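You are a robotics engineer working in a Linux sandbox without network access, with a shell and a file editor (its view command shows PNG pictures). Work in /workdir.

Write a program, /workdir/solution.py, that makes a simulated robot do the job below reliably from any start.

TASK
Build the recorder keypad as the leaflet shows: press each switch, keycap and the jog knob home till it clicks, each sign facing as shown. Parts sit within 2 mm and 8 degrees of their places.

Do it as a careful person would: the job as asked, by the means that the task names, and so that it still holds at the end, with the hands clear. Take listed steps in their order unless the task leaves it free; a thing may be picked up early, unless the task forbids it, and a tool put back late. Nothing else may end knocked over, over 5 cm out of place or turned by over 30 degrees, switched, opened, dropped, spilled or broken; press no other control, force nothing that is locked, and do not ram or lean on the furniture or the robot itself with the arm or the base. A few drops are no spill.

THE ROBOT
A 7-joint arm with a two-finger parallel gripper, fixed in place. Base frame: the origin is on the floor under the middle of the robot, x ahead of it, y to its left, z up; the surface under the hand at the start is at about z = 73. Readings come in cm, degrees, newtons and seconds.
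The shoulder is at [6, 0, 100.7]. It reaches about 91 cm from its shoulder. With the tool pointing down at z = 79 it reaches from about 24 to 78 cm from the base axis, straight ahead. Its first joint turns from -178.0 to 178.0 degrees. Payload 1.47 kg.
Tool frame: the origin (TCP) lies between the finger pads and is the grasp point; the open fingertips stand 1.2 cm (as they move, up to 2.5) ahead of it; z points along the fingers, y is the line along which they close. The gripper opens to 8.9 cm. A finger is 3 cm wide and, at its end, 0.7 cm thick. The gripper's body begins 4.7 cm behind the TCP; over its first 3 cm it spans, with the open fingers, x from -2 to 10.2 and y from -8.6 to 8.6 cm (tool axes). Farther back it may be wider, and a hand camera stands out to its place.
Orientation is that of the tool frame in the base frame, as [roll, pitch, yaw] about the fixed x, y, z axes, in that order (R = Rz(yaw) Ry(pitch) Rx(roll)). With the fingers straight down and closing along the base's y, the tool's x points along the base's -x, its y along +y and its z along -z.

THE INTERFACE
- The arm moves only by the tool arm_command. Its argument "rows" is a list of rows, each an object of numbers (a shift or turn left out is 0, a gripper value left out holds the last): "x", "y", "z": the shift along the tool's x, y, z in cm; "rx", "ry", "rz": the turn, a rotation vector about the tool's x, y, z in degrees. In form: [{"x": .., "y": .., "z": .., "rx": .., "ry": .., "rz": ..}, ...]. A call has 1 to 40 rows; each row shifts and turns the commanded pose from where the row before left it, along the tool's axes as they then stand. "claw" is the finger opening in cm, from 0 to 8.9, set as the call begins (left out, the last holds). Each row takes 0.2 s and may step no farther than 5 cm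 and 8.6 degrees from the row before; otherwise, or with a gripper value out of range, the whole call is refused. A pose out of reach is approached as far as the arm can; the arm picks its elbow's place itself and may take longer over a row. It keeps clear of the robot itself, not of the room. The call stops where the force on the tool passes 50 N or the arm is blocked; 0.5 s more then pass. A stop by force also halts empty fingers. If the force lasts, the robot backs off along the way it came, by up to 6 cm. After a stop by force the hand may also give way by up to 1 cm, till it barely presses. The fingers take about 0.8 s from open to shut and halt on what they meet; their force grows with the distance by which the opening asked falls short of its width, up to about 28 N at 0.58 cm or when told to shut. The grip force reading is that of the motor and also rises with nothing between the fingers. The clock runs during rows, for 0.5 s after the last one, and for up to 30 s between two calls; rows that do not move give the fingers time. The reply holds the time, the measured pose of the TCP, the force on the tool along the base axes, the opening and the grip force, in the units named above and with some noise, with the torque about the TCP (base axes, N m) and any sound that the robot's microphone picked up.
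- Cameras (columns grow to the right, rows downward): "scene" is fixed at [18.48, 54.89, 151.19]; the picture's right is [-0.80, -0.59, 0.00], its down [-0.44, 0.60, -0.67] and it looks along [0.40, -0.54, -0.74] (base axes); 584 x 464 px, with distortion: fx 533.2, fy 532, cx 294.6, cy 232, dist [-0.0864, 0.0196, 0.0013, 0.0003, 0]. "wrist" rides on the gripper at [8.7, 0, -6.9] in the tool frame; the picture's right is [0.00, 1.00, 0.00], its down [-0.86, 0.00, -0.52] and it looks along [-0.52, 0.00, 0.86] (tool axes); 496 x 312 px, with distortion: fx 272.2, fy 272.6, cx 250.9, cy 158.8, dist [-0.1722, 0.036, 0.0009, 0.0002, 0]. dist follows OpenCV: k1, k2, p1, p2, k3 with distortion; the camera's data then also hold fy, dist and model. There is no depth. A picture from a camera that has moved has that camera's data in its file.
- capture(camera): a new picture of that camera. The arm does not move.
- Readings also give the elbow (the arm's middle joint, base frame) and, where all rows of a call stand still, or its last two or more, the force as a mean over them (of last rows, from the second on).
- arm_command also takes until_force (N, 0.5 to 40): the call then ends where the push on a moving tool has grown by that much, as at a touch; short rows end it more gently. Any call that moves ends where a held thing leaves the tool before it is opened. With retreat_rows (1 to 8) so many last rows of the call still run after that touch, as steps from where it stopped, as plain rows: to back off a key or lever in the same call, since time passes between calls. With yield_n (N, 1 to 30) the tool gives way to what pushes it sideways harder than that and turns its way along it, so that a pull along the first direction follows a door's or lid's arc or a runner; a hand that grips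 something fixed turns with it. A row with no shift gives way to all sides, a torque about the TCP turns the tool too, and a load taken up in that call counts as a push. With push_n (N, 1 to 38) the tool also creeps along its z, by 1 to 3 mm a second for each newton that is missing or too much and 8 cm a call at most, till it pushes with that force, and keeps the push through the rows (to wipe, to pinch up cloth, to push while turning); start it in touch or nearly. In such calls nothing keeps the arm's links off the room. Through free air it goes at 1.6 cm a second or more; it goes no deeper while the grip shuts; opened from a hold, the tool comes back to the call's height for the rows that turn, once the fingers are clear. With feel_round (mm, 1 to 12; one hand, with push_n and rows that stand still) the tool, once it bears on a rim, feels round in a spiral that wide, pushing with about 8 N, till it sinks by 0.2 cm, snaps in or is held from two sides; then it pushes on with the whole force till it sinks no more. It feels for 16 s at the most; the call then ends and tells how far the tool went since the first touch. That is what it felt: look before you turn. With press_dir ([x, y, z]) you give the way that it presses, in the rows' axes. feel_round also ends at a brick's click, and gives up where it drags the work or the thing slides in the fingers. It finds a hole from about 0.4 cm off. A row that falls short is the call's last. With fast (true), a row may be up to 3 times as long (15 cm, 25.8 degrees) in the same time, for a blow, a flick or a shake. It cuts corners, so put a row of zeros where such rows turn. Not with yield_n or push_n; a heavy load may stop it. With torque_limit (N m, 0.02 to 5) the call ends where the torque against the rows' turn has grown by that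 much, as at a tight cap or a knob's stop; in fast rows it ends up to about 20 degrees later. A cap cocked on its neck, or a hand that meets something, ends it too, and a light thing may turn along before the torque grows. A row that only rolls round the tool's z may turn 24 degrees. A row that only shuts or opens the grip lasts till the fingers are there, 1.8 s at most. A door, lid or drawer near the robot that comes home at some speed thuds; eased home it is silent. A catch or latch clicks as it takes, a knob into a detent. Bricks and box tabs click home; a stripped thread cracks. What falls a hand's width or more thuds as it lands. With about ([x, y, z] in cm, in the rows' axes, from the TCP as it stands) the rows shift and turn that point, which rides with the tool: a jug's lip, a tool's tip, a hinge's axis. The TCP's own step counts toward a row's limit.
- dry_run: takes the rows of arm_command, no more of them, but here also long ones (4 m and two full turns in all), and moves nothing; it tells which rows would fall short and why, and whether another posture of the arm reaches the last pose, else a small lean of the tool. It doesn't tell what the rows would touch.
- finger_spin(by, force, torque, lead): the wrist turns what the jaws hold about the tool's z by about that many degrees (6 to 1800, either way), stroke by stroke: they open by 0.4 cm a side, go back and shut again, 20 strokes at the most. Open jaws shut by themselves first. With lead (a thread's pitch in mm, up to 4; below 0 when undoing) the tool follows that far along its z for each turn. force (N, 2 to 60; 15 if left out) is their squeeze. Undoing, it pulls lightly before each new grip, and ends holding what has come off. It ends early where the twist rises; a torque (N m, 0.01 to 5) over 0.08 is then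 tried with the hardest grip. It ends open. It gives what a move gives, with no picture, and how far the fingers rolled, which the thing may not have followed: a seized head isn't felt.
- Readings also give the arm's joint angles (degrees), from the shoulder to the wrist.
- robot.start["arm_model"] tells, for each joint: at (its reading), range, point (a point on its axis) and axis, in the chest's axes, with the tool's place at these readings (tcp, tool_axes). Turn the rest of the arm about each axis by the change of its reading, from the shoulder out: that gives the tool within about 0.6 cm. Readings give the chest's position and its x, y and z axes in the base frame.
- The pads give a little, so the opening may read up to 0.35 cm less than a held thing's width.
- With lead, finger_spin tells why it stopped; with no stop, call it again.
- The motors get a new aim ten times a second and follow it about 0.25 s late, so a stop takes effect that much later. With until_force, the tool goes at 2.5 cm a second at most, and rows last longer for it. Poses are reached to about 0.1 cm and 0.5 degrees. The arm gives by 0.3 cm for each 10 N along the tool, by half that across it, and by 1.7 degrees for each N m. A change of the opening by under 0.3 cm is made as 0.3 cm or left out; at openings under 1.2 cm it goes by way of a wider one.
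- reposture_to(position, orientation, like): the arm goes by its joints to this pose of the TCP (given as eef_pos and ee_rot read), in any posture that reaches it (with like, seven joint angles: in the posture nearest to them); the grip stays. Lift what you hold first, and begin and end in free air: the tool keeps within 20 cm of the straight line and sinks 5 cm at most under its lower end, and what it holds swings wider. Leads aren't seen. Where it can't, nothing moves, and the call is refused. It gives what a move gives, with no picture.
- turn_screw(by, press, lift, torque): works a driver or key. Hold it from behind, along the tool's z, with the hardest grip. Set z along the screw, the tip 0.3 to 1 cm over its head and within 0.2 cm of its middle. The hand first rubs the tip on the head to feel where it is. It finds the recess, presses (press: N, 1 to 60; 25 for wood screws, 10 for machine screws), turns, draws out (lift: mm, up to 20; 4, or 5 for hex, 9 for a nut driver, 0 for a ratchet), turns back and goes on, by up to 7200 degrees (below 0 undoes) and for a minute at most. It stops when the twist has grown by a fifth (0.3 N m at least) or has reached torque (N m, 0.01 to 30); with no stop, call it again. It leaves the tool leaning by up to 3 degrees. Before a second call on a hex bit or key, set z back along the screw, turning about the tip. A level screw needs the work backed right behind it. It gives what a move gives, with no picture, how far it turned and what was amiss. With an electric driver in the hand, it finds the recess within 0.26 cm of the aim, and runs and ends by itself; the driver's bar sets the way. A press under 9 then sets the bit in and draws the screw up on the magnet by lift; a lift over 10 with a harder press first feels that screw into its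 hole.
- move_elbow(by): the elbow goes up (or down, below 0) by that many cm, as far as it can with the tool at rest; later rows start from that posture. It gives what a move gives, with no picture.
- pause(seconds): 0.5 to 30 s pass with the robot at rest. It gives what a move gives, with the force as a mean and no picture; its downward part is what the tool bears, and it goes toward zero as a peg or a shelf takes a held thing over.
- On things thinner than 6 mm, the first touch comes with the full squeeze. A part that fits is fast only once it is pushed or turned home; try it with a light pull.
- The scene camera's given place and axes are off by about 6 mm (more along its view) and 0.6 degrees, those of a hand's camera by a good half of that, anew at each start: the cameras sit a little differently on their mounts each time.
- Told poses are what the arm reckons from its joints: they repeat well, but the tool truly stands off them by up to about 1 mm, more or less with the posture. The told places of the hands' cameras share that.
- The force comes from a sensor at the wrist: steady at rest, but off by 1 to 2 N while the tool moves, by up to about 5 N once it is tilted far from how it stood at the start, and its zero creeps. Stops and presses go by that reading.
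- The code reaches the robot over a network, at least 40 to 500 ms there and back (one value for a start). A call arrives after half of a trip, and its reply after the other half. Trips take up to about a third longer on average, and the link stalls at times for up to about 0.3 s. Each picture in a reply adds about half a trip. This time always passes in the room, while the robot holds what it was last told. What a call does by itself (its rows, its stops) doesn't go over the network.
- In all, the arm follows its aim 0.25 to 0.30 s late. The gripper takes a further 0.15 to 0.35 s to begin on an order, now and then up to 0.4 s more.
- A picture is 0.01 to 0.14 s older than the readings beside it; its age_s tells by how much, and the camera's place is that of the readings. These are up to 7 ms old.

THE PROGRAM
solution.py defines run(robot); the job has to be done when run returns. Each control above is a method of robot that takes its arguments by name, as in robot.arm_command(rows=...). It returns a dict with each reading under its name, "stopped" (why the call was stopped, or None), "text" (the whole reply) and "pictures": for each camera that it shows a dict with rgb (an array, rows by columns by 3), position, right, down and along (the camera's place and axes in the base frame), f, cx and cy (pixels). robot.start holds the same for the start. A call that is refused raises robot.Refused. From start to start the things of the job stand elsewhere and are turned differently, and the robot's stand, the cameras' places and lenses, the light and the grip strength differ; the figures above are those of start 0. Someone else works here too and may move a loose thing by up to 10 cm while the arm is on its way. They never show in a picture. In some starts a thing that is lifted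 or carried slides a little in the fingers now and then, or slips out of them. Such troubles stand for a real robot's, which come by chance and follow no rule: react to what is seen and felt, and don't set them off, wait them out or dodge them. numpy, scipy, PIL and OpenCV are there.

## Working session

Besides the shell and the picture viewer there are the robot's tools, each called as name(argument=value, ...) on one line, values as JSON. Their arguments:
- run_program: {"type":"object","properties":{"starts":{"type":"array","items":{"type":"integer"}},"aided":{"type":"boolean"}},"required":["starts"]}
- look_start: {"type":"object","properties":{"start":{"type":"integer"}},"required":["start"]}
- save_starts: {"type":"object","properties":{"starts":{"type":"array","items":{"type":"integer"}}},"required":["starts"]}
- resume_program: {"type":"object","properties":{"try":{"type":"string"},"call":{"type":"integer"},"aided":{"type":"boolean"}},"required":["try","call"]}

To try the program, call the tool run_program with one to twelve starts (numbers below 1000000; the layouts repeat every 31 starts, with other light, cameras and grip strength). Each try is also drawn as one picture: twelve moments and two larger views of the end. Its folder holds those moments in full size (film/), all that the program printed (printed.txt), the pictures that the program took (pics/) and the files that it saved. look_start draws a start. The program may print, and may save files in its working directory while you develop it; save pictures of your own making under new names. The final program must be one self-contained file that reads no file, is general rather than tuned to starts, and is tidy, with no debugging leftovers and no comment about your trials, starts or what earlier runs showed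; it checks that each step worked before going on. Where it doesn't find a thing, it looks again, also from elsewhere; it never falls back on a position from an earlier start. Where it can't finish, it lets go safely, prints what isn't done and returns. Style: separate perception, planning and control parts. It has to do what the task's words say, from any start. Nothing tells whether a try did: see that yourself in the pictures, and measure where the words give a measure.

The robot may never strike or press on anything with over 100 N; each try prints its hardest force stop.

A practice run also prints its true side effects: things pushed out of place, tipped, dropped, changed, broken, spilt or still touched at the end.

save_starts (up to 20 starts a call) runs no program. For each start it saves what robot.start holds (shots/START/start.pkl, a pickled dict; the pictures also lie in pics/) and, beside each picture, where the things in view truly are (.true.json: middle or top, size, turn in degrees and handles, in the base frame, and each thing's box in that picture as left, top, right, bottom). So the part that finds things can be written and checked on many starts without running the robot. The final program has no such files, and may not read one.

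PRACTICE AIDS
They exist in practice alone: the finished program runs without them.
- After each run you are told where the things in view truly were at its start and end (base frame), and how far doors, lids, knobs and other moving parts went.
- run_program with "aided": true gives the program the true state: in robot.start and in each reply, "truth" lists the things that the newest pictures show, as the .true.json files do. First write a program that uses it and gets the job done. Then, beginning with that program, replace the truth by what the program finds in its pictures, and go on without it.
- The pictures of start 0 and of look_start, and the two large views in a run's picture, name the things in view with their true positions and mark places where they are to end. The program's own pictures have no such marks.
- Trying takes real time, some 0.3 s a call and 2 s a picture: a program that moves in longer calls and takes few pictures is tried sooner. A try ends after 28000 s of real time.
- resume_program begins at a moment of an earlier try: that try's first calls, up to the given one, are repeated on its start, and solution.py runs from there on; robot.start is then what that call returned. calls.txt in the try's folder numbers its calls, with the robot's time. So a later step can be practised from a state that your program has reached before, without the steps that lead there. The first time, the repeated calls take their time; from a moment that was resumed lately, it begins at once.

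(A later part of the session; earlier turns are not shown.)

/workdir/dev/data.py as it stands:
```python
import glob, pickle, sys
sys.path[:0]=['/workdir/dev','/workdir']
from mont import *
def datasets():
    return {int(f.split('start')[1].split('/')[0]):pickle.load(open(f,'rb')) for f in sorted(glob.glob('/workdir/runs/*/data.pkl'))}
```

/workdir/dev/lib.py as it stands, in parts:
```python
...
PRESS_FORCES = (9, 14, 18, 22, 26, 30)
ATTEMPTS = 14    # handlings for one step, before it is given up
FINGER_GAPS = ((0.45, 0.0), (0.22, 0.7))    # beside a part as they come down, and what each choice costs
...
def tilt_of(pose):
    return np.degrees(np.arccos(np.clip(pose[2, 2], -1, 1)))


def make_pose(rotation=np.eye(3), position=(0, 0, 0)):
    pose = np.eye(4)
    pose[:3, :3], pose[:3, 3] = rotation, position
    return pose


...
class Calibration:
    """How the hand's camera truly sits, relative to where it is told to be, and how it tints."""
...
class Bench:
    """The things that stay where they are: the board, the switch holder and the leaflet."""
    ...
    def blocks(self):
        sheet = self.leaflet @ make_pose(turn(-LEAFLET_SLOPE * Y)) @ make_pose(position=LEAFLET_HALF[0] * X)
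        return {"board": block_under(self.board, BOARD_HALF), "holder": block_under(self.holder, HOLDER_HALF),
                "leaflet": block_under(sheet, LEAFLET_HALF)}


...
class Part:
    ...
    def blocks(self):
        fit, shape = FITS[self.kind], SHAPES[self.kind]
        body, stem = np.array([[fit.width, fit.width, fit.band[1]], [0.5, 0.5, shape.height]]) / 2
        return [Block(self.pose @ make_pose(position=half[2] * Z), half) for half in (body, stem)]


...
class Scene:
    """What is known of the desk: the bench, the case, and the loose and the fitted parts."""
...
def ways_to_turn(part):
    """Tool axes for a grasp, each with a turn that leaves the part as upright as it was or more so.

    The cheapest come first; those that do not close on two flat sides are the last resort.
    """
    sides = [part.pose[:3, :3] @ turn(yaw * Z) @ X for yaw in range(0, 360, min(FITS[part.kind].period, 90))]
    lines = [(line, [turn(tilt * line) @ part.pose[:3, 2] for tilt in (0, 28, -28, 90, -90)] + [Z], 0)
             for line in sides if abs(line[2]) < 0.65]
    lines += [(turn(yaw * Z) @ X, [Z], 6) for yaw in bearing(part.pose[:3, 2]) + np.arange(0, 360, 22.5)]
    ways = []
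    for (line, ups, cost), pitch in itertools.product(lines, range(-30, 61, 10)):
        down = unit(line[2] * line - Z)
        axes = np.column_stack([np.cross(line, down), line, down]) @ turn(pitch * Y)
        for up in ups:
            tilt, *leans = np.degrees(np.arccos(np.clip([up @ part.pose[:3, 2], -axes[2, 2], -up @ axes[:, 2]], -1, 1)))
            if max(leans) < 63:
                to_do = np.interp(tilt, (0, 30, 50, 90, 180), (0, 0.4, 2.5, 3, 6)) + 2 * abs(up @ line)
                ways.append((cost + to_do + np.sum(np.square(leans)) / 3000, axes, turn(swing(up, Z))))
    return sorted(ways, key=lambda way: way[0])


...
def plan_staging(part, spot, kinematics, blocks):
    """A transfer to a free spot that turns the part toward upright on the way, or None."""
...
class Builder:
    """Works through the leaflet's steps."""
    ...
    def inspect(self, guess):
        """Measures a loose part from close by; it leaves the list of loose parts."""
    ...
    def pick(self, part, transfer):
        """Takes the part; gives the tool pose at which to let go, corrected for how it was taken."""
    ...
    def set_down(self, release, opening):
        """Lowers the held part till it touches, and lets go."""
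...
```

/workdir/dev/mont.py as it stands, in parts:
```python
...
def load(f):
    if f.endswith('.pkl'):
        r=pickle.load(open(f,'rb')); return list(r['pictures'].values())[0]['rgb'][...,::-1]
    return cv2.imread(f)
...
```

```bash
cd /workdir; cat src/g_arm.py src/h_job.py; cat dev/trace.py dev/tr.sh dev/build.sh dev/recs.py
```

```text
# ======================================================================================
# Control
# ======================================================================================


class Setback(Exception):
    """A step did not work, so the desk has to be looked at again."""


class Arm:
    """Moves the hand and keeps its latest readings."""

    def __init__(self, robot):
        self.robot, self.kinematics, self.calibration = robot, Kinematics(robot.start), Calibration()
        self.clicked = False
        self._note(robot.start)

    def _note(self, reply):
        """Takes the readings; True if the call was not stopped."""
        self.pose = make_pose(Rotation.from_euler("xyz", reply["ee_rot"], degrees=True).as_matrix(), reply["eef_pos"])
        self.joints, self.opening = np.array(reply["joint angles"]), reply["gripper_width"]
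        self.clicked |= "snap" in str(reply.get("heard"))
        return not reply.get("stopped")

    def _command(self, rows, **options):
        return self._note(self.robot.arm_command(rows=rows, **options))

    def follow(self, path, **options):
        twists = [twist_between(start, end) for start, end in zip([self.pose] + path, path)]
        rows = [dict(zip(("x", "y", "z", "rx", "ry", "rz"), np.r_[twist[:3], np.degrees(twist[3:])].tolist()))
                for twist in twists]
        return all(self._command(rows[first:first + 40], **options) for first in range(0, len(rows), 40))

    def move(self, *goals, **options):
        """Goes through free air, straight from one goal to the next."""
        path = [pose for start, end in zip((self.pose, *goals), goals) for pose in straight_path(start, end, 2.0)]
        if not self.follow(path, **options):
            raise Setback("a move was cut short")

    def feel_to(self, goal, force, step):
        """Goes slowly; False if something is touched on the way."""
        return self.follow(straight_path(self.pose, goal, step), until_force=force)

    def centre_on(self, goal, directions):
        """Trims the tool's place along the directions. It bobs, as a tiny move alone is not carried out."""
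        for _ in range(5):
            error = goal[:3, 3] - self.pose[:3, 3]
            if np.abs(error @ directions).max() < 0.033:
                break
            self.move(shifted(self.pose, 0.6 * error + 0.2 * Z), shifted(self.pose, 0.6 * error))

    def reposture(self, goal):
        like = self.kinematics.posture(goal)
        if like is not None:
            angles = Rotation.from_matrix(goal[:3, :3]).as_euler("xyz", degrees=True)
            with contextlib.suppress(self.robot.Refused):
                self._note(self.robot.reposture_to(position=goal[:3, 3].tolist(), orientation=angles.tolist(),
                                                   like=like.tolist()))

    def travel(self, goal, blocks, **options):
        """Goes over everything to a pose at travel height; an elbow that has sagged is raised first."""
        high = shifted(at_travel_height(self.pose), 5 * Z)
        if abs(self.joints[2]) > 28 and hand_clearance(high, self.opening, blocks) > 8:
            self.move(high)
            self.reposture(high)
        start = at_travel_height(self.pose)
        path = straight_path(self.pose, start, 2.0) if start[2, 3] > self.pose[2, 3] + 0.3 else []
        if not self.follow(path + plan_travel(start, self.joints, goal, self.kinematics, blocks) + [goal], **options):
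            raise Setback("a move was cut short")

    def set_fingers(self, opening):
        self._command([{"z": 0.0}], claw=float(opening))

    def push(self, force):
        """Presses along the fingers and gives way sideways, so that the light case is not dragged."""
        self._command([{"z": 0.0}] * 6, push_n=force, yield_n=1)

    def look(self):
        data = self.robot.capture(camera="wrist")["pictures"]["wrist"]
        return Picture(data, self.pose, self.opening, self.calibration)


class Builder:
    """Works through the leaflet's steps."""

    def __init__(self, robot):
        self.arm = Arm(robot)
        self.kinematics = self.arm.kinematics
        self.scene = None
        self.held = None    # the part in the fingers, with its pose in the tool's axes
        self.surveys = itertools.count()

    def furniture(self):
        return list(self.scene.fixed().values()) if self.scene else []

    def look_from(self, view, **options):
        self.arm.travel(view, self.furniture(), **options)
        return self.arm.look()

    def aim_at(self, target, tool, **options):
        return self.look_from(plan_aim(target, tool, self.kinematics, self.furniture()), **options)

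    def look_over(self, board):
        views = plan_survey(board, self.arm.pose, next(self.surveys), self.kinematics, self.furniture())
        return [self.look_from(view, claw=0) for view in views]

    def look_around(self, case):
        views = plan_circuit(case[:3, 3], self.arm.pose, self.kinematics, self.furniture())
        return [self.look_from(view) for view in views]

    def get_bearings(self):
        """Finds the board from high up, then all on and around it; the case serves to calibrate the camera."""
        calibration, side = self.arm.calibration, np.copysign(1, self.arm.pose[1, 3])
        places = lattice([54], side * np.array([18, -18, -45, 45]), [DESK_Z])
        views = plan_sweep(places, np.copysign([90, 45, 0], -self.arm.joints[6]), 45, self.kinematics, [])
        self.arm.reposture(views[0])
        overview = [self.look_from(views[0], claw=0)]
        for view in views[1:]:
            overview.append(self.look_from(view))
            calibration.cast = colour_cast(overview)
            if (board := find_board(overview)) is not None:
                break
        else:
            raise Setback("the work board is not in sight")
        pictures = self.look_over(board)
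        if (case := find_case(overview + pictures, 0)) is None:
            raise Setback("the case is not in sight")
        if (case := calibrate(pictures, self.look_around(case), case)) is None:
            self.arm.calibration = Calibration()
            raise Setback("the views of the case do not agree")
        calibration.margin = 3
        self.scene = Scene(Bench(overview + pictures), case)
        self.scene.take_stock(pictures)

    def survey(self):
        """Looks over the whole desk for the case and the loose parts."""
        if self.scene is None:
            return self.get_bearings()
        scene, pictures = self.scene, self.look_over(self.scene.bench.board)
        if (case := find_case(pictures, scene.steps_done)) is None:
            raise Setback("the case is not in sight")
        if np.abs(apply(case, KEY_PLACES) - apply(scene.case, KEY_PLACES)).max() > 0.25:
            scene.case, _ = fit_edges(self.look_around(case), case, case_edges(scene.steps_done),
                                      (1, 1, 1, 0.1, 0.1, 0.1))
        scene.take_stock(pictures)

    def inspect(self, guess):
        """Measures a loose part from close by; it leaves the list of loose parts."""
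        scene, pictures, part = self.scene, [], None
        scene.loose.remove(guess)
        for view in plan_views(guess.middle, self.arm.pose, self.kinematics, self.furniture(), 3):
            pictures.append(self.look_from(view))
            if len(pictures) > 1:
                part = confirm(pictures, guess, scene.fixed())
                if part is not None and part.resting and tilt_of(part.pose) < 1:
                    break
        if part is None or any(np.linalg.norm(part.middle - other.middle) < 0.6 for other in scene.fitted()):
            scene.mistaken.append(guess)
            raise Setback("it is not where it was seen")
        return part

    def pick(self, part, transfer):
        """Takes the part; gives the tool pose at which to let go, corrected for how it was taken."""
        arm = self.arm
        seen = sight(self.aim_at(part.middle, transfer.grasp, claw=transfer.opening), part)
        if not is_where_expected(seen, part, 0.35):
            raise Setback("it has moved")
        grasp = shifted(transfer.grasp, seen.middle - part.middle)
        closing = grasp[:3, 1]
        near = shifted(grasp, 2.0 * unit(Z - closing[2] * closing))
        arm.move(at_travel_height(near), near)
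        if not arm.feel_to(grasp, 4, 0.3) and np.linalg.norm(arm.pose[:3, 3] - grasp[:3, 3]) > 0.3:
            raise Setback("the fingers met something on their way down")
        arm.centre_on(grasp, closing)
        arm.set_fingers(0)
        square_on = abs(transfer.width - FITS[part.kind].width) < 0.02
        if arm.opening < 0.5 or square_on and abs(arm.opening - transfer.width) > (0.08 if transfer.final else 0.3):
            arm.set_fingers(transfer.opening)
            raise Setback("the fingers did not get a proper hold")
        off = make_pose(position=twist_between(grasp, arm.pose)[:3] * (1, 0, 1))
        self.held = Part(part.kind, inverse(transfer.grasp @ off) @ part.pose)
        arm.move(*straight_path(arm.pose, near, 0.7), at_travel_height(near))
        return transfer.release @ off

    def set_down(self, release, opening):
        """Lowers the held part till it touches, and lets go."""
        arm = self.arm
        arm.travel(at_travel_height(release), self.furniture())
        arm.move(shifted(release, 2.5 * Z))
        if arm.feel_to(shifted(release, 0.4 * Z), 4, 0.4):
            arm.feel_to(shifted(release, -0.5 * Z), 2, 0.07)
        self.scene.loose.insert(0, Part(self.held.kind, arm.pose @ self.held.pose))
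        self.let_go(opening)

    def let_go(self, opening):
        self.arm.set_fingers(opening)
        self.held = None
        self.arm.move(shifted(self.arm.pose, 0.7 * Z), at_travel_height(shifted(self.arm.pose, Z)))

    def clear_hand(self):
        """Puts down what the fingers still hold, and lifts the hand."""
        if self.held is not None and self.arm.opening > 0.5:
            spot = free_spot(self.scene, self.arm.pose[:3, 3], self.kinematics)
            self.set_down(plan_parking(self.held, spot, self.kinematics), min(self.arm.opening + 1, 8.9))
        self.held = None
        self.arm.move(at_travel_height(self.arm.pose))

    def stage(self, part):
        """Moves a part to a free spot and turns it toward upright; False if the hand cannot get at it."""
        spot = free_spot(self.scene, part.middle, self.kinematics)
        transfer = plan_staging(part, spot, self.kinematics, self.scene.blocks())
        if transfer is not None:
            self.set_down(self.pick(part, transfer), transfer.width + 1)
        return transfer is not None

    def put_in(self, release, place):
        """Lowers the held part into its seat, feeling round for it if it does not go in at once."""
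        arm, scene, kind = self.arm, self.scene, self.held.kind
        fit, in_case = FITS[kind], inverse(scene.case) @ release
        picture = self.aim_at(apply(scene.case, place), release)
        if has_slid(picture, self.held):
            raise Setback("it has slid in the fingers")
        if not scene.follow_case([picture]):
            raise Setback("the case has moved")
        release, up = scene.case @ in_case, scene.case[:3, 2]
        drop = fit.entry - fit.loose
        near = shifted(release, (drop + 1.2) * up)
        arm.move(at_travel_height(near), near)
        for offset in np.vstack([np.zeros(3), disc(0.08, 0, 6), disc(0.16, 0, 10)]):
            goal = release @ make_pose(position=offset)
            over = shifted(goal, (drop + 0.2) * up)
            if not arm.feel_to(over, 6, 0.3):
                break
            arm.centre_on(over, goal[:3, :2])
            arm.feel_to(shifted(goal, -0.25 * up), 2.5, 0.06)
            if (arm.pose[:3, 3] - goal[:3, 3]) @ up < max(0.14, 0.4 * drop):
                return
        raise Setback("it does not go into its seat")

    def press_home(self, part):
        """Presses on the part with the shut fingers, harder and harder till it clicks."""
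        arm, axes = self.arm, self.arm.pose[:3, :3]
        seen = sight(self.aim_at(part.middle, arm.pose, claw=0), part)
        if not arm.clicked and not is_where_expected(seen, part, 0.2):
            raise Setback("it does not sit straight")
        up, along = self.scene.case[:3, 2], self.scene.case[:3, 0]
        top = tool_at(turn(swing(axes[:, 2], -up)) @ axes,
                      seen.middle + SHAPES[part.kind].height / 2 * up + 0.25 * along, 0.0)
        near = shifted(top, 0.45 * up)
        arm.move(at_travel_height(near), near)
        arm.feel_to(shifted(top, -0.3 * up), 2, 0.08)
        for force in PRESS_FORCES:
            if not arm.clicked:
                arm.push(force)
        self.scene.steps_done += arm.clicked
        arm.move(*straight_path(arm.pose, near, 0.2), shifted(at_travel_height(near), Z))
        if not arm.clicked:
            raise Setback("it did not click")

    def attempt(self, kind, place):
        """One handling toward a step: the part goes into its seat, or first to a free spot."""
        scene = self.scene
        seat = scene.seat(kind, place)
        in_the_way = [part for part in scene.loose
                      if np.linalg.norm(part.middle - seat[:3, 3]) < 2.5 + SHAPES[part.kind].radius
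                      and part.middle[2] > scene.case[2, 3]]
        guesses = in_the_way + [part for part in scene.loose if part.kind == kind]
        if not guesses:
            scene.mistaken.clear()
            raise Setback("it is not in sight")
        part = self.inspect(guesses[0])
        transfer = plan_fitting(part, seat, self.kinematics, scene.blocks()) if part.kind == kind else None
        if transfer is not None:
            self.arm.clicked = False
            self.put_in(self.pick(part, transfer), place)
            placed = Part(kind, self.arm.pose @ self.held.pose)
            self.let_go(transfer.opening)
            self.press_home(placed)
        elif not self.stage(part):
            self.make_room(part)

    def make_room(self, part):
        """Moves away the nearest neighbour of a part that the hand cannot get at."""
        loose = self.scene.loose
        others = [other for other in loose if np.linalg.norm(other.middle - part.middle) < 5]
        loose.append(part)
        if not others or not self.stage(self.inspect(others[0])):
            self.scene.mistaken.append(part)
            raise Setback("the hand cannot get at it")

    def steps_done(self):
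        return self.scene.steps_done if self.scene else 0

    def build(self):
        stale, attempts = True, [0] * len(STEPS)
        while (step := self.steps_done()) < len(STEPS) and attempts[step] < ATTEMPTS:
            attempts[step] += 1
            try:
                if stale:
                    self.clear_hand()
                    self.survey()
                    stale = False
                self.attempt(*STEPS[step])
            except Setback as setback:
                print(f"{step_name(step)}: {setback}; looking again")
                stale = True

    def withdraw(self):
        with contextlib.suppress(Setback):
            self.clear_hand()
        self.arm.follow(straight_path(self.arm.pose, shifted(self.arm.pose, 10 * Z), 2.0))


def step_name(index):
    kind = STEPS[index][0]
    return f"switch {index + 1}" if kind == "switch" else "jog knob" if kind == "knob" else f"{kind} keycap"


def run(robot):
    builder = Builder(robot)
    builder.build()
    builder.withdraw()
    left = [step_name(index) for index in range(builder.steps_done(), len(STEPS))]
    print("Not done: " + ", ".join(left) if left else "The keypad is built: all 13 parts clicked home.")


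# ---------------- development only: records calls and traces steps ----------------
import pickle, time, traceback
_log = open('trace.txt', 'w', buffering=1); _rec = []; _T = {'t': 0, 'truth': [], 'pic': 0}
np.set_printoptions(suppress=True, precision=2, linewidth=200)
def _say(*a): print(f"[{len(_rec)} {_T['t']:.0f}s p{_T['pic']}]", *a, file=_log)
class _Proxy:
    def __init__(s, robot): s.r = robot; s.start = robot.start; s.Refused = robot.Refused
    def __getattr__(s, name):
        def call(**kw):
            try: r = getattr(s.r, name)(**kw)
            except s.r.Refused as e:
                _rec.append((name, kw, str(e))); _say('REFUSED', name, str(e)[:200]); raise
            _rec.append((name, kw, dict(r, pictures={c: dict(p, rgb=None) for c, p in (r.get('pictures') or {}).items()}))); _T['t'] = r.get('t', _T['t'])
            if name == 'capture': _T['truth'] = r.get('truth', []); _T['pic'] += 1
            if name == 'reposture_to': _say('  repost', np.round(r['joint angles']))
            if r.get('heard'): _say('  heard', r['heard'], kw.get('push_n'))
            if r.get('stopped') and 'as much as was asked' not in str(r['stopped']): _say('  STOP', str(r['stopped'])[:200], r['ft_force'])
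            return r
        return call
def _near(p):
    T = [t for t in _T['truth'] if 'yaw' in t and p.kind in t['name'] and 'holder' not in t['name']]
    if not T: return ''
    t = min(T, key=lambda t: np.linalg.norm(p.middle - t['centre']))
    return f"| err{p.middle - t['centre']} y{t['yaw']:.0f} T{t['tilt']} {t['foot_top_z']}"
def _p(p): return 'None' if p is None else f"{p.kind}{p.middle} y{bearing(p.pose[:3,0]):.0f} T{tilt_of(p.pose):.0f}{'r' if p.resting else ''} s{p.score:.1f}"
_kept = []
def _keep(name, r, a):
    if name in ('sight', 'confirm'):
        P = a[0] if name == 'confirm' else [a[0]]; c = P[0].calibration
        _kept.append(dict(name=name, last=_T['pic'], n=len(P), kind=a[1].kind, pose=a[1].pose, out=None if r is None else r.pose, hand=name == 'sight' and len(a) > 2, cal=(c.correction, c.margin, c.cast)))
    if name == 'take_stock':
        b = a[0].bench; c = a[1][0].calibration
        _kept.append(dict(name=name, last=_T['pic'], n=len(a[1]), bench=(b.board, b.holder, b.leaflet), case=a[0].case, done=a[0].steps_done, cal=(c.correction, c.margin, c.cast), tools=[p.tool for p in a[1]]))
def _wrap(owner, name, after):
    f = owner[name] if isinstance(owner, dict) else getattr(owner, name)
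    def g(*a, **k):
        t0 = time.process_time(); r = f(*a, **k); _keep(name, r, a); _say(' ', name, after(r, *a), f'{time.process_time()-t0:.0f}s' if time.process_time()-t0 > 3 else ''); return r
    owner.__setitem__(name, g) if isinstance(owner, dict) else setattr(owner, name, g)
def _tr(t, p): return 'None' if t is None else f"h{heading_of(t.grasp):.0f}>{heading_of(t.release):.0f} lean{180-tilt_of(t.grasp):.0f}>{180-tilt_of(t.release):.0f} w{t.width:.2f} o{t.opening:.2f} in{(inverse(t.grasp)@p.pose)[:3,3]} T>{tilt_of(t.release@inverse(t.grasp)@p.pose):.0f} at{t.release[:2,3]}"
_G = globals()
_wrap(_G, 'confirm', lambda r, P, g, *a: f"{len(P)} {_p(r)} {_near(r or g)}")
_wrap(_G, 'sight', lambda r, P, p, *a: f"{'HAND' if a else ''} d{(r.middle-p.middle)@P.tool[:3,:3]} a{np.linalg.norm(turn_vector(p.pose[:3,:3].T@r.pose[:3,:3])):.1f} s{r.score:.2f} {_near(r)}")
_wrap(_G, 'plan_fitting', lambda r, p, *a: _tr(r, p))
_wrap(_G, 'plan_staging', lambda r, p, *a: _tr(r, p))
_wrap(_G, 'fit_edges', lambda r, P, p, *a: f"{len(P)} {r[0][:3,3]} y{bearing(r[0][:3,0]):.1f} T{tilt_of(r[0]):.1f} d{twist_between(p,r[0])[:3]} share {r[1]:.2f}")
_wrap(Scene, 'take_stock', lambda r, s, P: ' '.join(f'{p.kind[:3]}{p.middle[:2].round()}{p.score:.1f}' for p in s.loose))
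_wrap(Arm, 'feel_to', lambda r, a, g, f, st: f"{f}N {r} e{twist_between(g,a.pose)[:3]} F{_rec[-1][2]['ft_force']}")
_wrap(Arm, 'set_fingers', lambda r, a, w: f"{w:.2f}>{a.opening} J{a.joints.round()}")
_attempt = Builder.attempt
def _att(s, kind, place):
    _say('ATTEMPT', step_name(s.steps_done()))
    try: return _attempt(s, kind, place)
    except Setback as e:
        _say('SETBACK', e); _T['n'] = _T.get('n', 0) + 1
        if _T['n'] > MAX_SETBACKS: raise RuntimeError('too many setbacks')
        raise
Builder.attempt = _att
MAX_SETBACKS = 3
_run = run
def run(robot):
    try: _run(_Proxy(robot))
    except Exception: _say(traceback.format_exc()[-(30 if _T.get('n',0)>MAX_SETBACKS else 900):])
    finally:
        pickle.dump((dict(robot.start), _rec, _kept), open('rec.pkl', 'wb'))
#!/bin/sh
grep -v -e repost -e 'feel_to 6N True' -e 'feel_to 4N True' -e 'set_fingers [1-9]' /workdir/runs/$1*/trace.txt | sed -e 's/  */ /g' -e 's/\[ /[/g' -e 's/ \]/]/g' -e 's/ J\[.*//' -e 's/ F\[.*//' -e 's/\([ [-]\)0\./\1./g' | cut -c1-300
#!/bin/sh
# build.sh [dev|final]
cd /workdir; cat src/[a-z]_*.py > dev/lib.py
[ "$1" = dev ] && cat dev/lib.py dev/trace.py > solution.py
[ "$1" = final ] && cp dev/lib.py solution.py
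python -m pyflakes dev/lib.py 2>/dev/null; true
from parts import *
def load_rec(name):
    d=glob.glob(f'/workdir/runs/{name}*')[0]; start,rec,kept=pickle.load(open(d+'/rec.pkl','rb'))
    F=sorted(glob.glob(d+'/pics/*_wrist.png'),key=lambda f:int(f.split('/')[-1].split('_')[0]))[1:]
    for f,r in zip(F,[r for n,_,r in rec if n=='capture']): r['pictures']['wrist']['rgb']=cv2.imread(f)[...,::-1].copy()
    return start,rec,kept
def load_run(name):
    start,rec,kept=load_rec(name); caps=[]; last=start
    for n,kw,r in rec:
        if n=='capture': caps.append((r['pictures']['wrist'],make_pose(Rotation.from_euler('xyz',last['ee_rot'],degrees=True).as_matrix(),last['eef_pos']),last['gripper_width'],r.get('truth',[])))
        elif isinstance(r,dict): last=r
    for k in kept:
        C=Calibration(*k['cal']); cs=caps[k['last']-k['n']:k['last']]
        if 'tools' in k: cs=[c for c in caps[:k['last']] if any(np.allclose(c[1],t) for t in k['tools'])]
        k['pics']=[Picture(*c[:3],C) for c in cs]; k['truth']=cs[-1][3]; k['run']=name
        if 'bench' in k:
            B=Bench.__new__(Bench); B.board,B.holder,B.leaflet=k['bench']; S=Scene(B,k['case']); S.steps_done=k['done']
        k['scene']=S
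    return start,rec,kept,caps
```

```bash
cd /workdir; sh dev/tr.sh 016 | sed -n 60,125p; cat dev/parts.py | head -40; cat dev/mont.py
```

```text
[161 243s p45] sight HAND d[.01 . -.] a5.6 s1.17 | err[-.03 -.08 -.05] y-180 T0 [78.8, 80.8] 
[161 243s p45] fit_edges 1 [58.96 7.23 76.] y-90.1 T0.2 d[.01 .01 -.01] share .95 
[166 252s p45] feel_to 2.5N False e[-.03 .02 -.26]
[170 256s p46] sight d[.08 -.09 -.] a1.4 s1.75 | err[-.1 -.03 -.] y180 T0 [75.3, 77.3] 
[172 260s p46] feel_to 2N False e[-.03 .03 -.28]
[174 264s p46] heard snap 14
[175 266s p46] ATTEMPT switch 4
[179 270s p48] confirm 2 switch[64.47 -1.72 74.57] y-105 T90r s4.1 | err[-.13 -.02 -.03] y-170 T90 [73.8, 75.4] 
[181 272s p49] confirm 3 switch[64.46 -1.72 74.56] y4 T90r s4.1 | err[-.14 -.02 -.04] y-170 T90 [73.8, 75.4] 
[181 272s p49] plan_fitting None 
[181 272s p49] plan_staging h10>63 lean10>10 w1.56 o2.46 in[.18 . 2.99] T>90 at[42.27 12.] 
[183 277s p50] sight d[-. . -.] a0.4 s2.14 | err[-.14 -.03 -.04] y-170 T90 [73.8, 75.4] 
[189 286s p50] set_fingers .00>1.57
[194 296s p50] feel_to 2N False e[.01 . -.51]
[196 299s p50] ATTEMPT switch 4
[200 302s p52] confirm 2 switch[42.08 11.73 73.8] y88 T90r s4.9 | err[-.12 -.07 .] y-117 T90 [73.0, 74.6] 
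[202 304s p53] confirm 3 switch[42.07 11.72 73.79] y154 T90r s5.7 | err[-.13 -.08 -.01] y-117 T90 [73.0, 74.6] 
[202 304s p53] plan_fitting None 
[202 304s p53] plan_staging h64>63 lean40>22 w1.56 o2.46 in[.12 . 3.07] T>28 at[42.82 13.07] 
[204 307s p54] sight d[-.05 -.01 -.04] a0.2 s2.35 | err[-.16 -.12 -.01] y-117 T90 [73.0, 74.6] 
[207 313s p54] set_fingers .00>1.57
[212 323s p54] feel_to 2N False e[-.23 -.05 -.58]
[214 326s p54] ATTEMPT switch 4
[218 331s p56] confirm 2 switch[41.54 10.74 73.85] y-27 T90r s5.2 | err[-.06 -.06 .05] y-117 T90 [73.0, 74.6] 
[220 333s p57] confirm 3 switch[41.52 10.74 73.81] y-115 T90r s5.5 | err[-.08 -.06 .01] y-117 T90 [73.0, 74.6] 
[220 333s p57] plan_fitting None 
[220 333s p57] plan_staging h63>63 lean40>22 w1.56 o2.46 in[.12 . 3.07] T>28 at[42.82 13.07] 
[222 336s p58] sight d[-.07 -.04 -.05] a0.3 s2.42 | err[-.16 -.12 .01] y-117 T90 [73.0, 74.6] 
[225 343s p58] set_fingers .00>1.57
[232 356s p58] feel_to 2N False e[-.25 -.01 -.57]
[234 359s p58] ATTEMPT switch 4
[240 366s p60] confirm 2 switch[41.49 10.66 73.75] y71 T90r s5.2 | err[-.11 -.04 -.05] y-117 T90 [73.0, 74.6] 
[242 368s p61] confirm 3 switch[41.49 10.65 73.76] y-44 T90r s5.3 | err[-.11 -.05 -.04] y-117 T90 [73.0, 74.6] 
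[242 368s p61] plan_fitting None 
[242 368s p61] plan_staging h63>63 lean40>22 w1.56 o2.46 in[.12 . 3.15] T>28 at[42.83 13.1] 
[244 372s p62] sight d[-.05 -.03 -.05] a0.3 s2.21 | err[-.16 -.1 -.04] y-117 T90 [73.0, 74.6] 
[247 377s p62] set_fingers .00>1.57
[254 390s p62] feel_to 2N False e[-.26 -.01 -.54]
[256 393s p62] ATTEMPT switch 4
[262 400s p64] confirm 2 switch[41.55 10.68 73.82] y80 T90r s5.2 | err[-.05 -.02 .02] y-117 T90 [73.0, 74.6] 
[264 402s p65] confirm 3 switch[41.53 10.68 73.79] y-27 T90r s5.7 | err[-.07 -.02 -.01] y-117 T90 [73.0, 74.6] 
[264 402s p65] plan_fitting None 
[264 402s p65] plan_staging h63>63 lean40>22 w1.56 o2.46 in[.12 . 3.07] T>28 at[42.82 13.07] 
[266 405s p66] sight d[-.06 -.04 -.05] a0.1 s2.47 | err[-.15 -.08 -.01] y-117 T90 [73.0, 74.6] 
[269 411s p66] set_fingers .00>1.57
[276 424s p66] feel_to 2N False e[-.2 .03 -.6]
[278 427s p66] ATTEMPT switch 4
[284 433s p68] confirm 2 switch[41.56 10.64 73.78] y-95 T90r s5.3 | err[-.04 -.06 -.02] y-117 T90 [73.0, 74.6] 
[286 435s p69] confirm 3 switch[41.54 10.65 73.76] y-27 T90r s5.4 | err[-.06 -.05 -.04] y-117 T90 [73.0, 74.6] 
[286 435s p69] plan_fitting None 
[286 435s p69] plan_staging h63>63 lean40>22 w1.56 o2.46 in[.12 . 3.15] T>28 at[42.83 13.1] 
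[288 439s p70] sight d[-.03 -.02 -.03] a0.2 s2.23 | err[-.1 -.08 -.04] y-117 T90 [73.0, 74.6] 
[291 444s p70] set_fingers .00>1.57
[298 458s p70] feel_to 2N False e[-.16 .01 -.52]
[300 460s p70] ATTEMPT switch 4
[306 467s p72] confirm 2 switch[41.55 10.68 73.82] y79 T90r s5.4 | err[-.05 -.02 .02] y-117 T90 [73.0, 74.6] 
[308 469s p73] confirm 3 switch[41.54 10.68 73.79] y97 T90r s5.6 | err[-.06 -.02 -.01] y-117 T90 [73.0, 74.6] 
[308 469s p73] plan_fitting None 
[308 469s p73] plan_staging h63>63 lean40>22 w1.56 o2.46 in[.12 . 3.07] T>28 at[42.82 13.07] 
[310 473s p74] sight d[-.06 -.03 -.05] a0.6 s2.25 | err[-.13 -.07 -.01] y-117 T90 [73.0, 74.6] 
[315 480s p74] set_fingers .00>1.57
[322 493s p74] feel_to 2N False e[-.23 .04 -.58]
[324 496s p74] ATTEMPT switch 4
[330 503s p76] confirm 2 switch[41.56 10.61 73.78] y54 T90r s5.4 | err[-.04 .01 -.02] y-117 T90 [73.0, 74.6] 
[332 505s p77] confirm 3 switch[41.57 10.61 73.79] y51 T90r s5.5 | err[-.03 .01 -.01] y-117 T90 [73.0, 74.6] 
[332 505s p77] plan_fitting None 
from data import *; from lib import *; import time
np.set_printoptions(suppress=True,precision=2,linewidth=200)
def instances(D=None):
    D=D or datasets(); S=pickle.load(open('/workdir/tmp/scenes.pkl','rb')); out=[]
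    for k,d in D.items():
        m=S[k][0]; G={}
        for p in d['pics']:
            if isinstance(p['tag'],tuple): G.setdefault(p['tag'],[]).append(p)
        for tag,ps in G.items():
            t=[t for t in ps[-1]['truth'] if tuple(t['centre'])==tag[2]]
            if not t: continue
            kind={'key switch':'switch','jog knob':'knob'}.get(tag[1],tag[1].split()[0])
            out.append(dict(start=k,kind=kind,t=t[0],pics=[Picture(p['pic'],p['tool'],p['w'],m) for p in ps]))
    return out
def true_upright(t):
    return make_pose(turn(t['yaw']*Z),[*t['centre'][:2],t['foot_top_z'][0]])
def overlay(pic,shape,pose,sc=3):
    w=Window(pic,shape,pose); r=w.compare(pose,.3)
    a=cv2.resize(w.rgb.astype(np.uint8),(64*sc,64*sc),interpolation=cv2.INTER_CUBIC); s=64*sc/w.size
    for f in w.faces(pose):
        cv2.polylines(a,[np.round(((pic.project(apply(pose,f.corners))-w.corner+.5)*s-.5)*16).astype(np.int32)],True,(255,0,255),1,cv2.LINE_AA,4)
    return a[...,::-1], cv2.resize((128+3*r).clip(0,255).astype(np.uint8),(64*sc,64*sc))[...,::-1]
import sys, pickle, cv2, numpy as np
def load(f):
    if f.endswith('.pkl'):
        r=pickle.load(open(f,'rb')); return list(r['pictures'].values())[0]['rgb'][...,::-1]
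    return cv2.imread(f)
def montage(ims,cols,out,scale=1):
    ims=[cv2.resize(np.ascontiguousarray(i),None,fx=scale,fy=scale,interpolation=cv2.INTER_CUBIC) for i in ims]
    h=max(i.shape[0] for i in ims); w=max(i.shape[1] for i in ims)
    ims=[cv2.copyMakeBorder(i,0,h-i.shape[0]+2,0,w-i.shape[1]+2,cv2.BORDER_CONSTANT) for i in ims]
    while len(ims)%cols: ims.append(ims[0]*0)
    cv2.imwrite(out,np.vstack([np.hstack(ims[i:i+cols]) for i in range(0,len(ims),cols)]))
if __name__=='__main__':
    montage([load(f) for f in sys.argv[3:]],int(sys.argv[1]),'/workdir/tmp/m.png',float(sys.argv[2]))
```

```bash
cd /workdir; cat > dev/exp.py <<'E'
"""exp.py RUN STEPS_DONE experiment.py : writes solution.py that restores the scene of RUN and runs experiment(builder)"""
import sys, glob, pickle, numpy as np
d=glob.glob(f'/workdir/runs/{sys.argv[1]}*')[0]; start,rec,kept=pickle.load(open(d+'/rec.pkl','rb'))
k=[k for k in kept if k['name']=='take_stock'][-1]
L=lambda a: 'np.array(%r)'%np.asarray(a).tolist()
src=open('/workdir/dev/lib.py').read()+f'''
def run(robot):
    b=Builder(robot)
    b.arm.calibration=Calibration({L(k['cal'][0])},3,np.float32({L(k['cal'][2])}))
    B=Bench.__new__(Bench); B.board,B.holder,B.leaflet={','.join(map(L,k['bench']))}
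    b.scene=Scene(B,{L(k['case'])}); b.scene.steps_done={sys.argv[2]}; b.scene.occupied=np.zeros((1,2))
    experiment(b)
'''+open(sys.argv[3]).read()+open('/workdir/dev/trace.py').read()
open('/workdir/solution.py','w').write(src)
E
python - <<'E'
import re
p='/workdir/src/f_grasp.py'; s=open(p).read()
s=s.replace("for tilt in (0, 28, -28, 90, -90)]","for tilt in RELEASE_TILTS]")
open(p,'w').write(s)
p='/workdir/src/a_geometry.py'; s=open(p).read()
s=s.replace("ATTEMPTS = 14","RELEASE_TILTS = (0, 34, -34, 90, -90)\nATTEMPTS = 14")
open(p,'w').write(s)
E
cat > tmp/e1.py <<'E'
def experiment(b):
    global RELEASE_TILTS, ways_to_turn
    S=b.scene; ways=ways_to_turn
    S.loose=[Part('switch',make_pose(position=[42.1,11.7,72.8]))]
    spot=np.array([42.3,12.0,73.0])
    for want in (0,34,0,34,0,34):
        for k in range(3):
            part=b.inspect(S.loose[0])
            lying=tilt_of(part.pose)>60
            t=want if lying else 55
            RELEASE_TILTS=(t,-t)
            ways_to_turn=lambda p: [w for w in ways(p) if abs(tilt_of(make_pose(w[2])@p.pose)-t)<1]
            tr=plan_staging(part,spot,b.kinematics,S.blocks())
            b.set_down(b.pick(part,tr),tr.width+1)
            if lying: break
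    b.inspect(S.loose[0])
E
sh dev/build.sh; python dev/exp.py 016 3 tmp/e1.py; sed -n 194,200p runs/016_start0/calls.txt | cut -c1-200
```

```text
194 295.7 s arm_command
195 297.1 s arm_command
196 298.6 s arm_command
197 300.2 s arm_command
198 300.4 s capture
199 302.0 s arm_command
200 302.2 s capture
```

resume_program(try="016_start0", call=196, aided=true)

```text
start 0: the program ran to its end; ended at 622 s after 186 calls; force stops 0; side effects: none; picture: runs/017_start0/film.png
truly, at the start (base frame, cm): keypad case middle [59.0, 7.3, 75.4], turned -90.0 degrees; key switch middle [73.4, 27.3, 74.0], turned -91.0 degrees; key switch middle [64.6, -1.7, 74.6], turned -170.0 degrees; key switch middle [67.6, -7.1, 74.8], turned -164.0 degrees; key switch middle [71.9, 20.9, 74.8], turned 24.0 degrees; key switch middle [71.1, -9.5, 74.8], turned 121.0 degrees; key switch middle [60.9, -5.8, 74.8], turned -1.0 degrees; white keycap middle [62.9, -10.1, 74.3], turned -83.0 degrees; blue keycap middle [45.1, 2.6, 73.5], turned 137.0 degrees; black keycap middle [44.0, 21.2, 73.5], turned 167.0 degrees; green keycap middle [51.2, -31.0, 73.5], turned 56.0 degrees; yellow keycap middle [64.4, 26.1, 74.3], turned -145.0 degrees; red keycap middle [57.2, -12.4, 74.3], turned -17.0 degrees; jog knob middle [48.6, 30.8, 74.5], turned -19.0 degrees; orange patch plug middle [73.2, -18.9, 73.6], turned 180.0 degrees; orange patch lead middle [75.3, -28.9, 73.3]
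truly, at the end (base frame, cm): keypad case middle [59.0, 7.3, 75.4], turned -90.0 degrees; key switch middle [59.6, 13.5, 76.2], turned -90.0 degrees; key switch middle [42.4, 12.9, 73.8], turned -91.0 degrees; key switch middle [67.6, -7.1, 74.8], turned -164.0 degrees; key switch middle [71.9, 20.9, 74.8], turned 24.0 degrees; key switch middle [59.6, 11.1, 76.2], turned 180.0 degrees; key switch middle [59.6, 15.9, 76.2], turned 90.0 degrees; white keycap middle [62.9, -10.1, 74.3], turned -83.0 degrees; blue keycap middle [45.1, 2.6, 73.5], turned 137.0 degrees; black keycap middle [44.0, 21.2, 73.5], turned 167.0 degrees; green keycap middle [51.2, -31.0, 73.5], turned 56.0 degrees; yellow keycap middle [64.4, 26.1, 74.3], turned -145.0 degrees; red keycap middle [57.2, -12.4, 74.3], turned -17.0 degrees; jog knob middle [48.6, 30.8, 74.5], turned -19.0 degrees; blue work board middle [60.0, 7.3, 73.4], turned -90.0 degrees; switch holder middle [68.5, 7.3, 74.4], turned -90.0 degrees
```

```bash
cd /workdir; sh dev/tr.sh 017 | grep -v -e sight -e set_fing -e 'confirm 2.*T90r'
```

```text
[6 304s p3] confirm 3 switch[42.08 11.71 73.77] y154 T90r s5.8 | err[-.12 -.09 -.03] y-117 T90 [73.0, 74.6] 
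[6 304s p3] plan_staging h-116>-52 lean30>60 w1.56 o2.46 in[-1.04 . 3.38] T>0 at[40.81 13.89] 
[21 335s p4] feel_to 2N False e[.55 .07 -.29]
[29 347s p6] confirm 2 switch[42.18 11.89 74.03] y-52 T0r s5.4 | err[-.12 -.11 .03] y-52 T0 [73.0, 75.0] 
[29 347s p6] plan_staging h128>63 lean30>25 w1.56 o2.46 in[.6 . 3.34] T>55 at[41.79 10.99] 
[42 375s p7] feel_to 2N False e[.19 .03 -.46]
[52 387s p10] confirm 3 switch[41.94 11.35 73.76] y71 T90r s5.7 | err[-.06 -.05 -.04] y-117 T90 [73.0, 74.6] 
[52 387s p10] plan_staging h64>63 lean40>16 w1.56 o2.46 in[-.08 -. 2.99] T>34 at[42.96 13.31] 
[64 408s p11] feel_to 2N False e[-.11 -.08 -.5]
[72 418s p14] confirm 3 switch[41.74 11.12 73.78] y-26 T90r s5.9 | err[-.06 -.08 -.02] y-117 T90 [73.0, 74.6] 
[72 418s p14] plan_staging h-116>-52 lean30>60 w1.56 o2.46 in[-1.04 . 3.38] T>0 at[40.81 13.89] 
[85 446s p15] feel_to 2N False e[.55 -.02 -.34]
[93 458s p17] confirm 2 switch[42.17 11.92 74.03] y-142 T0r s5.3 | err[-.13 -.08 .03] y-52 T0 [73.0, 75.0] 
[93 458s p17] plan_staging h-52>63 lean30>25 w1.56 o2.46 in[-.6 . 3.34] T>55 at[42.81 13.01] 
[103 479s p18] feel_to 2N False e[-.2 -.04 -.39]
[111 490s p21] confirm 3 switch[42.47 12.53 73.7] y92 T90r s6.5 | err[-.13 -.07 -.1] y63 T90 [73.0, 74.6] 
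[111 490s p21] plan_staging h63>88 lean0>56 w1.56 o2.46 in[-1.8 -. 2.14] T>34 at[42.26 10.67] 
[121 511s p22] feel_to 2N False e[.5 .09 -.36]
[129 520s p25] confirm 3 switch[42.32 12.97 73.72] y151 T90r s6.3 | err[-.08 -.03 -.08] y88 T90 [73.0, 74.6] 
[129 520s p25] plan_staging h-92>63 lean60>30 w1.56 o2.46 in[-.4 . 3.66] T>0 at[43.28 13.94] 
[139 549s p26] feel_to 2N False e[-.33 .01 -.39]
[147 560s p28] confirm 2 switch[42.22 11.88 73.95] y-26 T0r s5.1 | err[-.08 -.02 -.05] y-116 T0 [73.0, 75.0] 
[147 560s p28] plan_staging h64>63 lean30>25 w1.56 o2.46 in[-.6 . 3.34] T>55 at[42.81 13.01] 
[159 582s p29] feel_to 2N False e[-.26 -.02 -.42]
[167 591s p32] confirm 3 switch[42.51 12.6 73.71] y62 T90r s6.4 | err[-.09 -.1 -.09] y-116 T90 [73.0, 74.6] 
[167 591s p32] plan_staging h63>88 lean0>56 w1.56 o2.46 in[-1.8 . 2.14] T>34 at[42.26 10.67] 
[178 612s p33] feel_to 2N False e[.35 .03 -.32]
[186 622s p36] confirm 3 switch[42.27 12.89 73.73] y118 T90r s6.6 | err[-.13 -.01 -.07] y-91 T90 [73.0, 74.6] 
```

```bash
cd /workdir
sed -i 's/RELEASE_TILTS = (0, 34, -34, 90, -90)\n//' src/a_geometry.py; python - <<'E'
p='/workdir/src/f_grasp.py'; s=open(p).read()
s=s.replace("for tilt in RELEASE_TILTS]","for tilt in (0, 90, -90)]")
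open(p,'w').write(s)
p='/workdir/src/a_geometry.py'; s=open(p).read()
s=s.replace("RELEASE_TILTS = (0, 34, -34, 90, -90)\n","")
open(p,'w').write(s)
E
sh dev/build.sh; cat tmp/p1.py dev/replay.py tmp/v17.py dev/data.py; grep take_stock runs/016*/trace.txt | cut -c1-400
```

```text
import sys; sys.path[:0]=['/workdir/dev','/workdir/tmp']
from parts import *; from truth import truth
rng=np.random.default_rng(int(sys.argv[1]) if len(sys.argv)>1 else 0)
def scene_of(i):
    T=truth(i); ct=[t for t in T if 'case' in t['name']][0]; c=ct['centre']
    b=[c[0]+1,c[1]] if i not in (7,22) else [60,{7:7.3,22:12.3}[i]]
    B=Bench.__new__(Bench); B.board=make_pose(turn(-90*Z),[*b,73.8]); B.holder=make_pose(turn(-90*Z),[b[0]+8.5,b[1],75]); B.leaflet=make_pose(position=[b[0]+17.85,b[1],73])
    S=Scene(B,make_pose(turn(ct['yaw']*Z),[*c[:2],76]))
    for t in T:
        if not(t['name'] in('key switch','jog knob') or 'keycap' in t['name']): continue
        kind={'key switch':'switch','jog knob':'knob'}.get(t['name'],t['name'].split()[0]); sh=SHAPES[kind]; tl=t['tilt']; ce=np.array(t['centre'])
        rest=tl<3 or tl in(90,150) or kind=='switch'
        if rest: R=turn(t['yaw']*Z)@turn(tl*[X,Y,-X,-Y][rng.integers(4)])
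        else:
            d=apply(inverse(B.board),ce); out=np.sign(d[1])*X if abs(abs(d[1])-12)<abs(abs(d[0])-32) else -np.sign(d[0])*Y
            R=turn(tl*np.cross(Z,out))@turn(t['yaw']*Z)
        p=make_pose(R,ce-R@sh.middle)
        fl=73.0 if not rest else max(73.0,t['foot_top_z'][0])
        p[2,3]+=fl+(0.04 if tl or kind!='switch' else 0)-apply(p,sh.corners)[:,2].min()
        S.loose.append(Part(kind,p,rest))
    return S
if __name__=='__main__':
  nd=0;ns=0
  for i in range(31):
    S=scene_of(i); kin=Kinematics(pickle.load(open(f'shots/{i}/start.pkl','rb'))); s=f'{i}: '
    for kind,place in STEPS:
        p=[p for p in S.loose if p.kind==kind][0]; S.loose.remove(p); t0=time.time(); d=''
        for k in range(5):
            tr=plan_fitting(p,S.seat(kind,place),kin,S.blocks())
            if tr: break
            tr=plan_staging(p,free_spot(S,p.middle,kin),kin,S.blocks())
            if not tr: d+=f'T{tilt_of(p.pose):.0f} FAIL{p.middle}'; break
            q=tr.release@inverse(tr.grasp)@p.pose; ns+=1
            d+=f"T{tilt_of(p.pose):.0f}>{tilt_of(q):.0f}/l{180-tilt_of(tr.grasp):.0f}"+('n' if tr.opening-tr.width<.6 else '')+('B' if abs(tr.width-FITS[kind].width)>.02 else '')+' '
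            if kind!='switch' and tilt_of(q)<50:
                fl=apply(q,SHAPES[kind].corners)[:,2].min(); q=make_pose(turn(swing(q[:3,2],Z))@q[:3,:3],[*q[:2,3],fl])
            p=Part(kind,q,True)
        if d: s+=f'{kind[:3]}({d}{time.time()-t0:.0f}s) '
        S.steps_done+=1
    print(s)
  print(ns)
# replay.py RUN : feeds the recorded replies to the current dev build (in tmp/replay)
import sys, pickle, glob, os
from recs import load_rec
start,rec,_=load_rec(sys.argv[1])
class R:
    Refused=KeyError
    def __init__(s): s.start=start; s.i=0
    def __getattr__(s,n):
        if n=='replay': return False
        def c(**k):
            m,_,r=rec[s.i]; s.i+=1; assert m==n,(m,n,s.i); return r
        return c
os.makedirs('/workdir/tmp/replay',exist_ok=True); os.chdir('/workdir/tmp/replay')
exec(open('/workdir/dev/lib.py').read()+open('/workdir/dev/trace.py').read())
run(R())
import sys; sys.path[:0]=['/workdir/dev']
from parts import *
D=datasets(); S=pickle.load(open('tmp/scenes.pkl','rb')); ims=[]
for k,d in D.items():
    t0=time.time(); m=S[k][0]; Ps=[Picture(p['pic'],p['tool'],p['w'],m) for p in d['pics'] if p['tag'] in('survey',)]
    B=dict(S[k][2].blocks(),case=block_under(S[k][1],CASE_HALF)); plan=Plan()
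    F=find_parts(Ps,plan,lay_out_things(Ps,plan,B),B)
    T=[t for t in d['truth'] if t['name'] in('key switch','jog knob') or 'keycap' in t['name']]
    print(k,len(F),round(time.time()-t0,1)); hit=set(); good=[];bad=[]
    for g in F:
        c=g.middle
        i=np.argmin([np.linalg.norm(c-t['centre']) for t in T]); e=np.linalg.norm(c-T[i]['centre'])
        if e<1.2 and g.kind in T[i]['name']: hit.add(i); good.append(f'{g.kind[:3]}{g.score:.1f}')
        elif g.score>2.5: bad.append(f"{g.kind[:3]}{g.score:.1f}@{T[i]['name'][:5] if e<2 else c[:2].round()}")
    print('  good',*good); print('  bad',*bad)
    print('  missed',[(t['name'],t['centre']) for i,t in enumerate(T) if i not in hit])
import glob, pickle, sys
sys.path[:0]=['/workdir/dev','/workdir']
from mont import *
def datasets():
    return {int(f.split('start')[1].split('/')[0]):pickle.load(open(f,'rb')) for f in sorted(glob.glob('/workdir/runs/*/data.pkl'))}
[36 48s p16]   take_stock kno[49. 31.]28.3 whi[ 63. -10.]10.8 yel[64. 26.]8.9 red[ 57. -12.]8.5 gre[ 51. -31.]8.4 blu[45.  3.]6.8 bla[44. 21.]6.6 swi[73. 27.]5.1 swi[ 71. -10.]5.0 swi[72. 21.]4.6 swi[64. -2.]4.1 swi[61. -6.]4.1 swi[68. -7.]3.9 4s
[87 127s p31]   take_stock kno[49. 31.]22.9 whi[ 63. -10.]10.9 yel[64. 26.]8.8 red[ 57. -12.]8.5 gre[ 51. -31.]8.0 bla[44. 21.]5.7 blu[ 85. -19.]5.3 swi[61. -6.]5.7 swi[54. 25.]4.7 swi[ 71. -10.]4.4 swi[64. -1.]4.2 swi[72. 21.]4.0 swi[68. -7.]3.9 swi[45.  3.]0.8 5s
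```

```bash
cd /workdir; time python tmp/p1.py 2>&1 | cut -c1-260
```

```text
0: swi(T0>0/l10 1s) swi(T90>90/l20B T90>90/l0 T90>90/l0 T90>90/l0 T90>90/l0 9s) 
1: swi(T0>0/l0 1s) whi(T32>0/l14 0s) kno(T21>0/l20 0s) 
2: swi(T0>0/l10 2s) gre(T0>0/l0 0s) 
3: swi(T0>0/l10 2s) swi(T150>150/l10 T150>90/l10 T90>0/l60 1s) swi(T0>0/l20 1s) whi(T0>0/l0 1s) 
4: swi(T90>90/l0 T90>90/l0 T90>0/l60 1s) swi(T0>0/l0 2s) swi(T90>90/l20 T90>90/l0 T90>90/l0 T90>90/l0 T90>90/l0 1s) swi(T90>90/l0 T90>90/l0 T90>90/l0 T90>90/l0 T90>90/l0 1s) 
5: swi(T90>90/l0 T90>90/l0 T90>90/l0 T90>90/l0 T90>90/l0 1s) swi(T0>0/l10 2s) red(T90>90/l0 T90>90/l0 T90>90/l0 T90>90/l0 T90>90/l0 1s) 
6: swi(T0>0/l10 1s) swi(T90>90/l0n T90>0/l60 2s) swi(T0>0/l10 0s) yel(T23>0/l27 0s) kno(T15>0/l10 0s) 
7: swi(T0>0/l20 1s) swi(T90>90/l10 T90>0/l60 0s) swi(T0>0/l0 3s) whi(T0 FAIL[67.9   1.2  74.36]2s) 
8: red(T32>32/l1 0s) 
9: swi(T0>0/l10 0s) swi(T0>0/l10 3s) swi(T90>90/l0 T90>0/l60 0s) bla(T24>0/l15 0s) 
10: swi(T90>90/l0 T90>90/l0 T90>90/l0 T90>90/l0 T90>90/l0 1s) kno(T13>0/l10 0s) 
11: swi(T150>90/l10 T90>90/l0 T90>90/l0 T90>90/l0 T90>90/l0 1s) swi(T150>150/l10 T150>90/l10 T90>90/l0 T90>90/l0 T90>90/l0 1s) whi(T41>41/l14 0s) 
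12: swi(T90>90/l0 T90>0/l60 1s) whi(T0>0/l20 0s) blu(T90>90/l0 T90>90/l0 T90>90/l0 T90>90/l0 T90>90/l0 1s) 
13: swi(T0>0/l20 0s) swi(T0>0/l10 1s) swi(T90>90/l0 T90>90/l0 T90>90/l0 T90>90/l0 T90>90/l0 1s) whi(T23>0/l13 0s) yel(T0>0/l10 0s) 
14: swi(T0>0/l0 1s) swi(T0>0/l10 4s) 
15: swi(T0>0/l20 2s) swi(T0>0/l10 0s) swi(T0>0/l20 1s) whi(T31>0/l14 0s) yel(T0>0/l30 0s) 
16: swi(T0>0/l10 3s) 
17: swi(T30>0/l36n 1s) swi(T150>150/l20 T150>90/l10 T90>0/l60 0s) swi(T0>0/l10 1s) swi(T0>0/l10 2s) whi(T32>0/l15 0s) 
18: swi(T90>90/l20 T90>90/l0 T90>90/l0 T90>90/l0 T90>90/l0 1s) bla(T38>0/l26 0s) 
19: blu(T28>0/l15 0s) bla(T90>90/l0 T90>90/l0 T90>90/l0 T90>90/l0 T90>90/l0 0s) 
20: swi(T0>0/l10 0s) swi(T0>0/l10 1s) swi(T150>90/l20 T90>90/l0 T90>0/l60 0s) swi(T0>0/l20 3s) blu(T40>0/l31 0s) yel(T0>0/l20 0s) kno(T0>0/l10 1s) 
21: swi(T90>90/l10 T90>90/l0 T90>90/l0 T90>90/l0 T90>90/l0 1s) swi(T150>90/l60 T90>90/l0 T90>90/l0 T90>90/l0 T90>90/l0 1s) swi(T150>150/l20 T150>90/l10 T90>90/l0 T90>90/l0 T90>90/l0 1s) swi(T0>0/l10 1s) swi(T90>90/l10 T90>90/l0 T90>90/l0 T90>90/l0 T90>90/l0 1s
22: swi(T0>0/l20 0s) swi(T150>90/l10 T90>90/l0 T90>90/l0 T90>90/l0 T90>90/l0 1s) yel(T0>0/l10 1s) kno(T13>0/l10 0s) 
23: swi(T150>150/l20 T150>90/l10 T90>90/l0 T90>0/l60 1s) swi(T0>0/l10 1s) swi(T0>0/l10 1s) 
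24: swi(T0>0/l10 1s) swi(T0>0/l0 1s) swi(T0>0/l20 1s) whi(T0>0/l20 0s) yel(T0>0/l10 0s) 
25: swi(T0>0/l0 1s) yel(T0>0/l10 0s) red(T36>0/l18 0s) 
26: swi(T90>90/l10 T90>90/l0 T90>90/l0 T90>90/l0 T90>90/l0 1s) yel(T0>0/l10 0s) 
27: swi(T0>0/l10 1s) swi(T0>0/l10 1s) swi(T0>0/l0 1s) 
28: swi(T0>0/l10 0s) swi(T90>90/l0 T90>0/l60 0s) swi(T90>90/l10n T90>90/l0 T90>90/l0 T90>90/l0 T90>90/l0 1s) swi(T90>90/l0 T90>0/l60 0s) swi(T0>0/l10 1s) gre(T38>0/l24 0s) 
29: swi(T0>0/l10 1s) swi(T0>0/l20 2s) yel(T0>0/l20 0s) 
30: swi(T90>90/l0B T90>90/l0 T90>90/l0 T90>90/l0 T90>90/l0 2s) bla(T30>0/l24 0s) 
201
real	1m57.144s
user	1m47.662s
sys	0m9.411s
```

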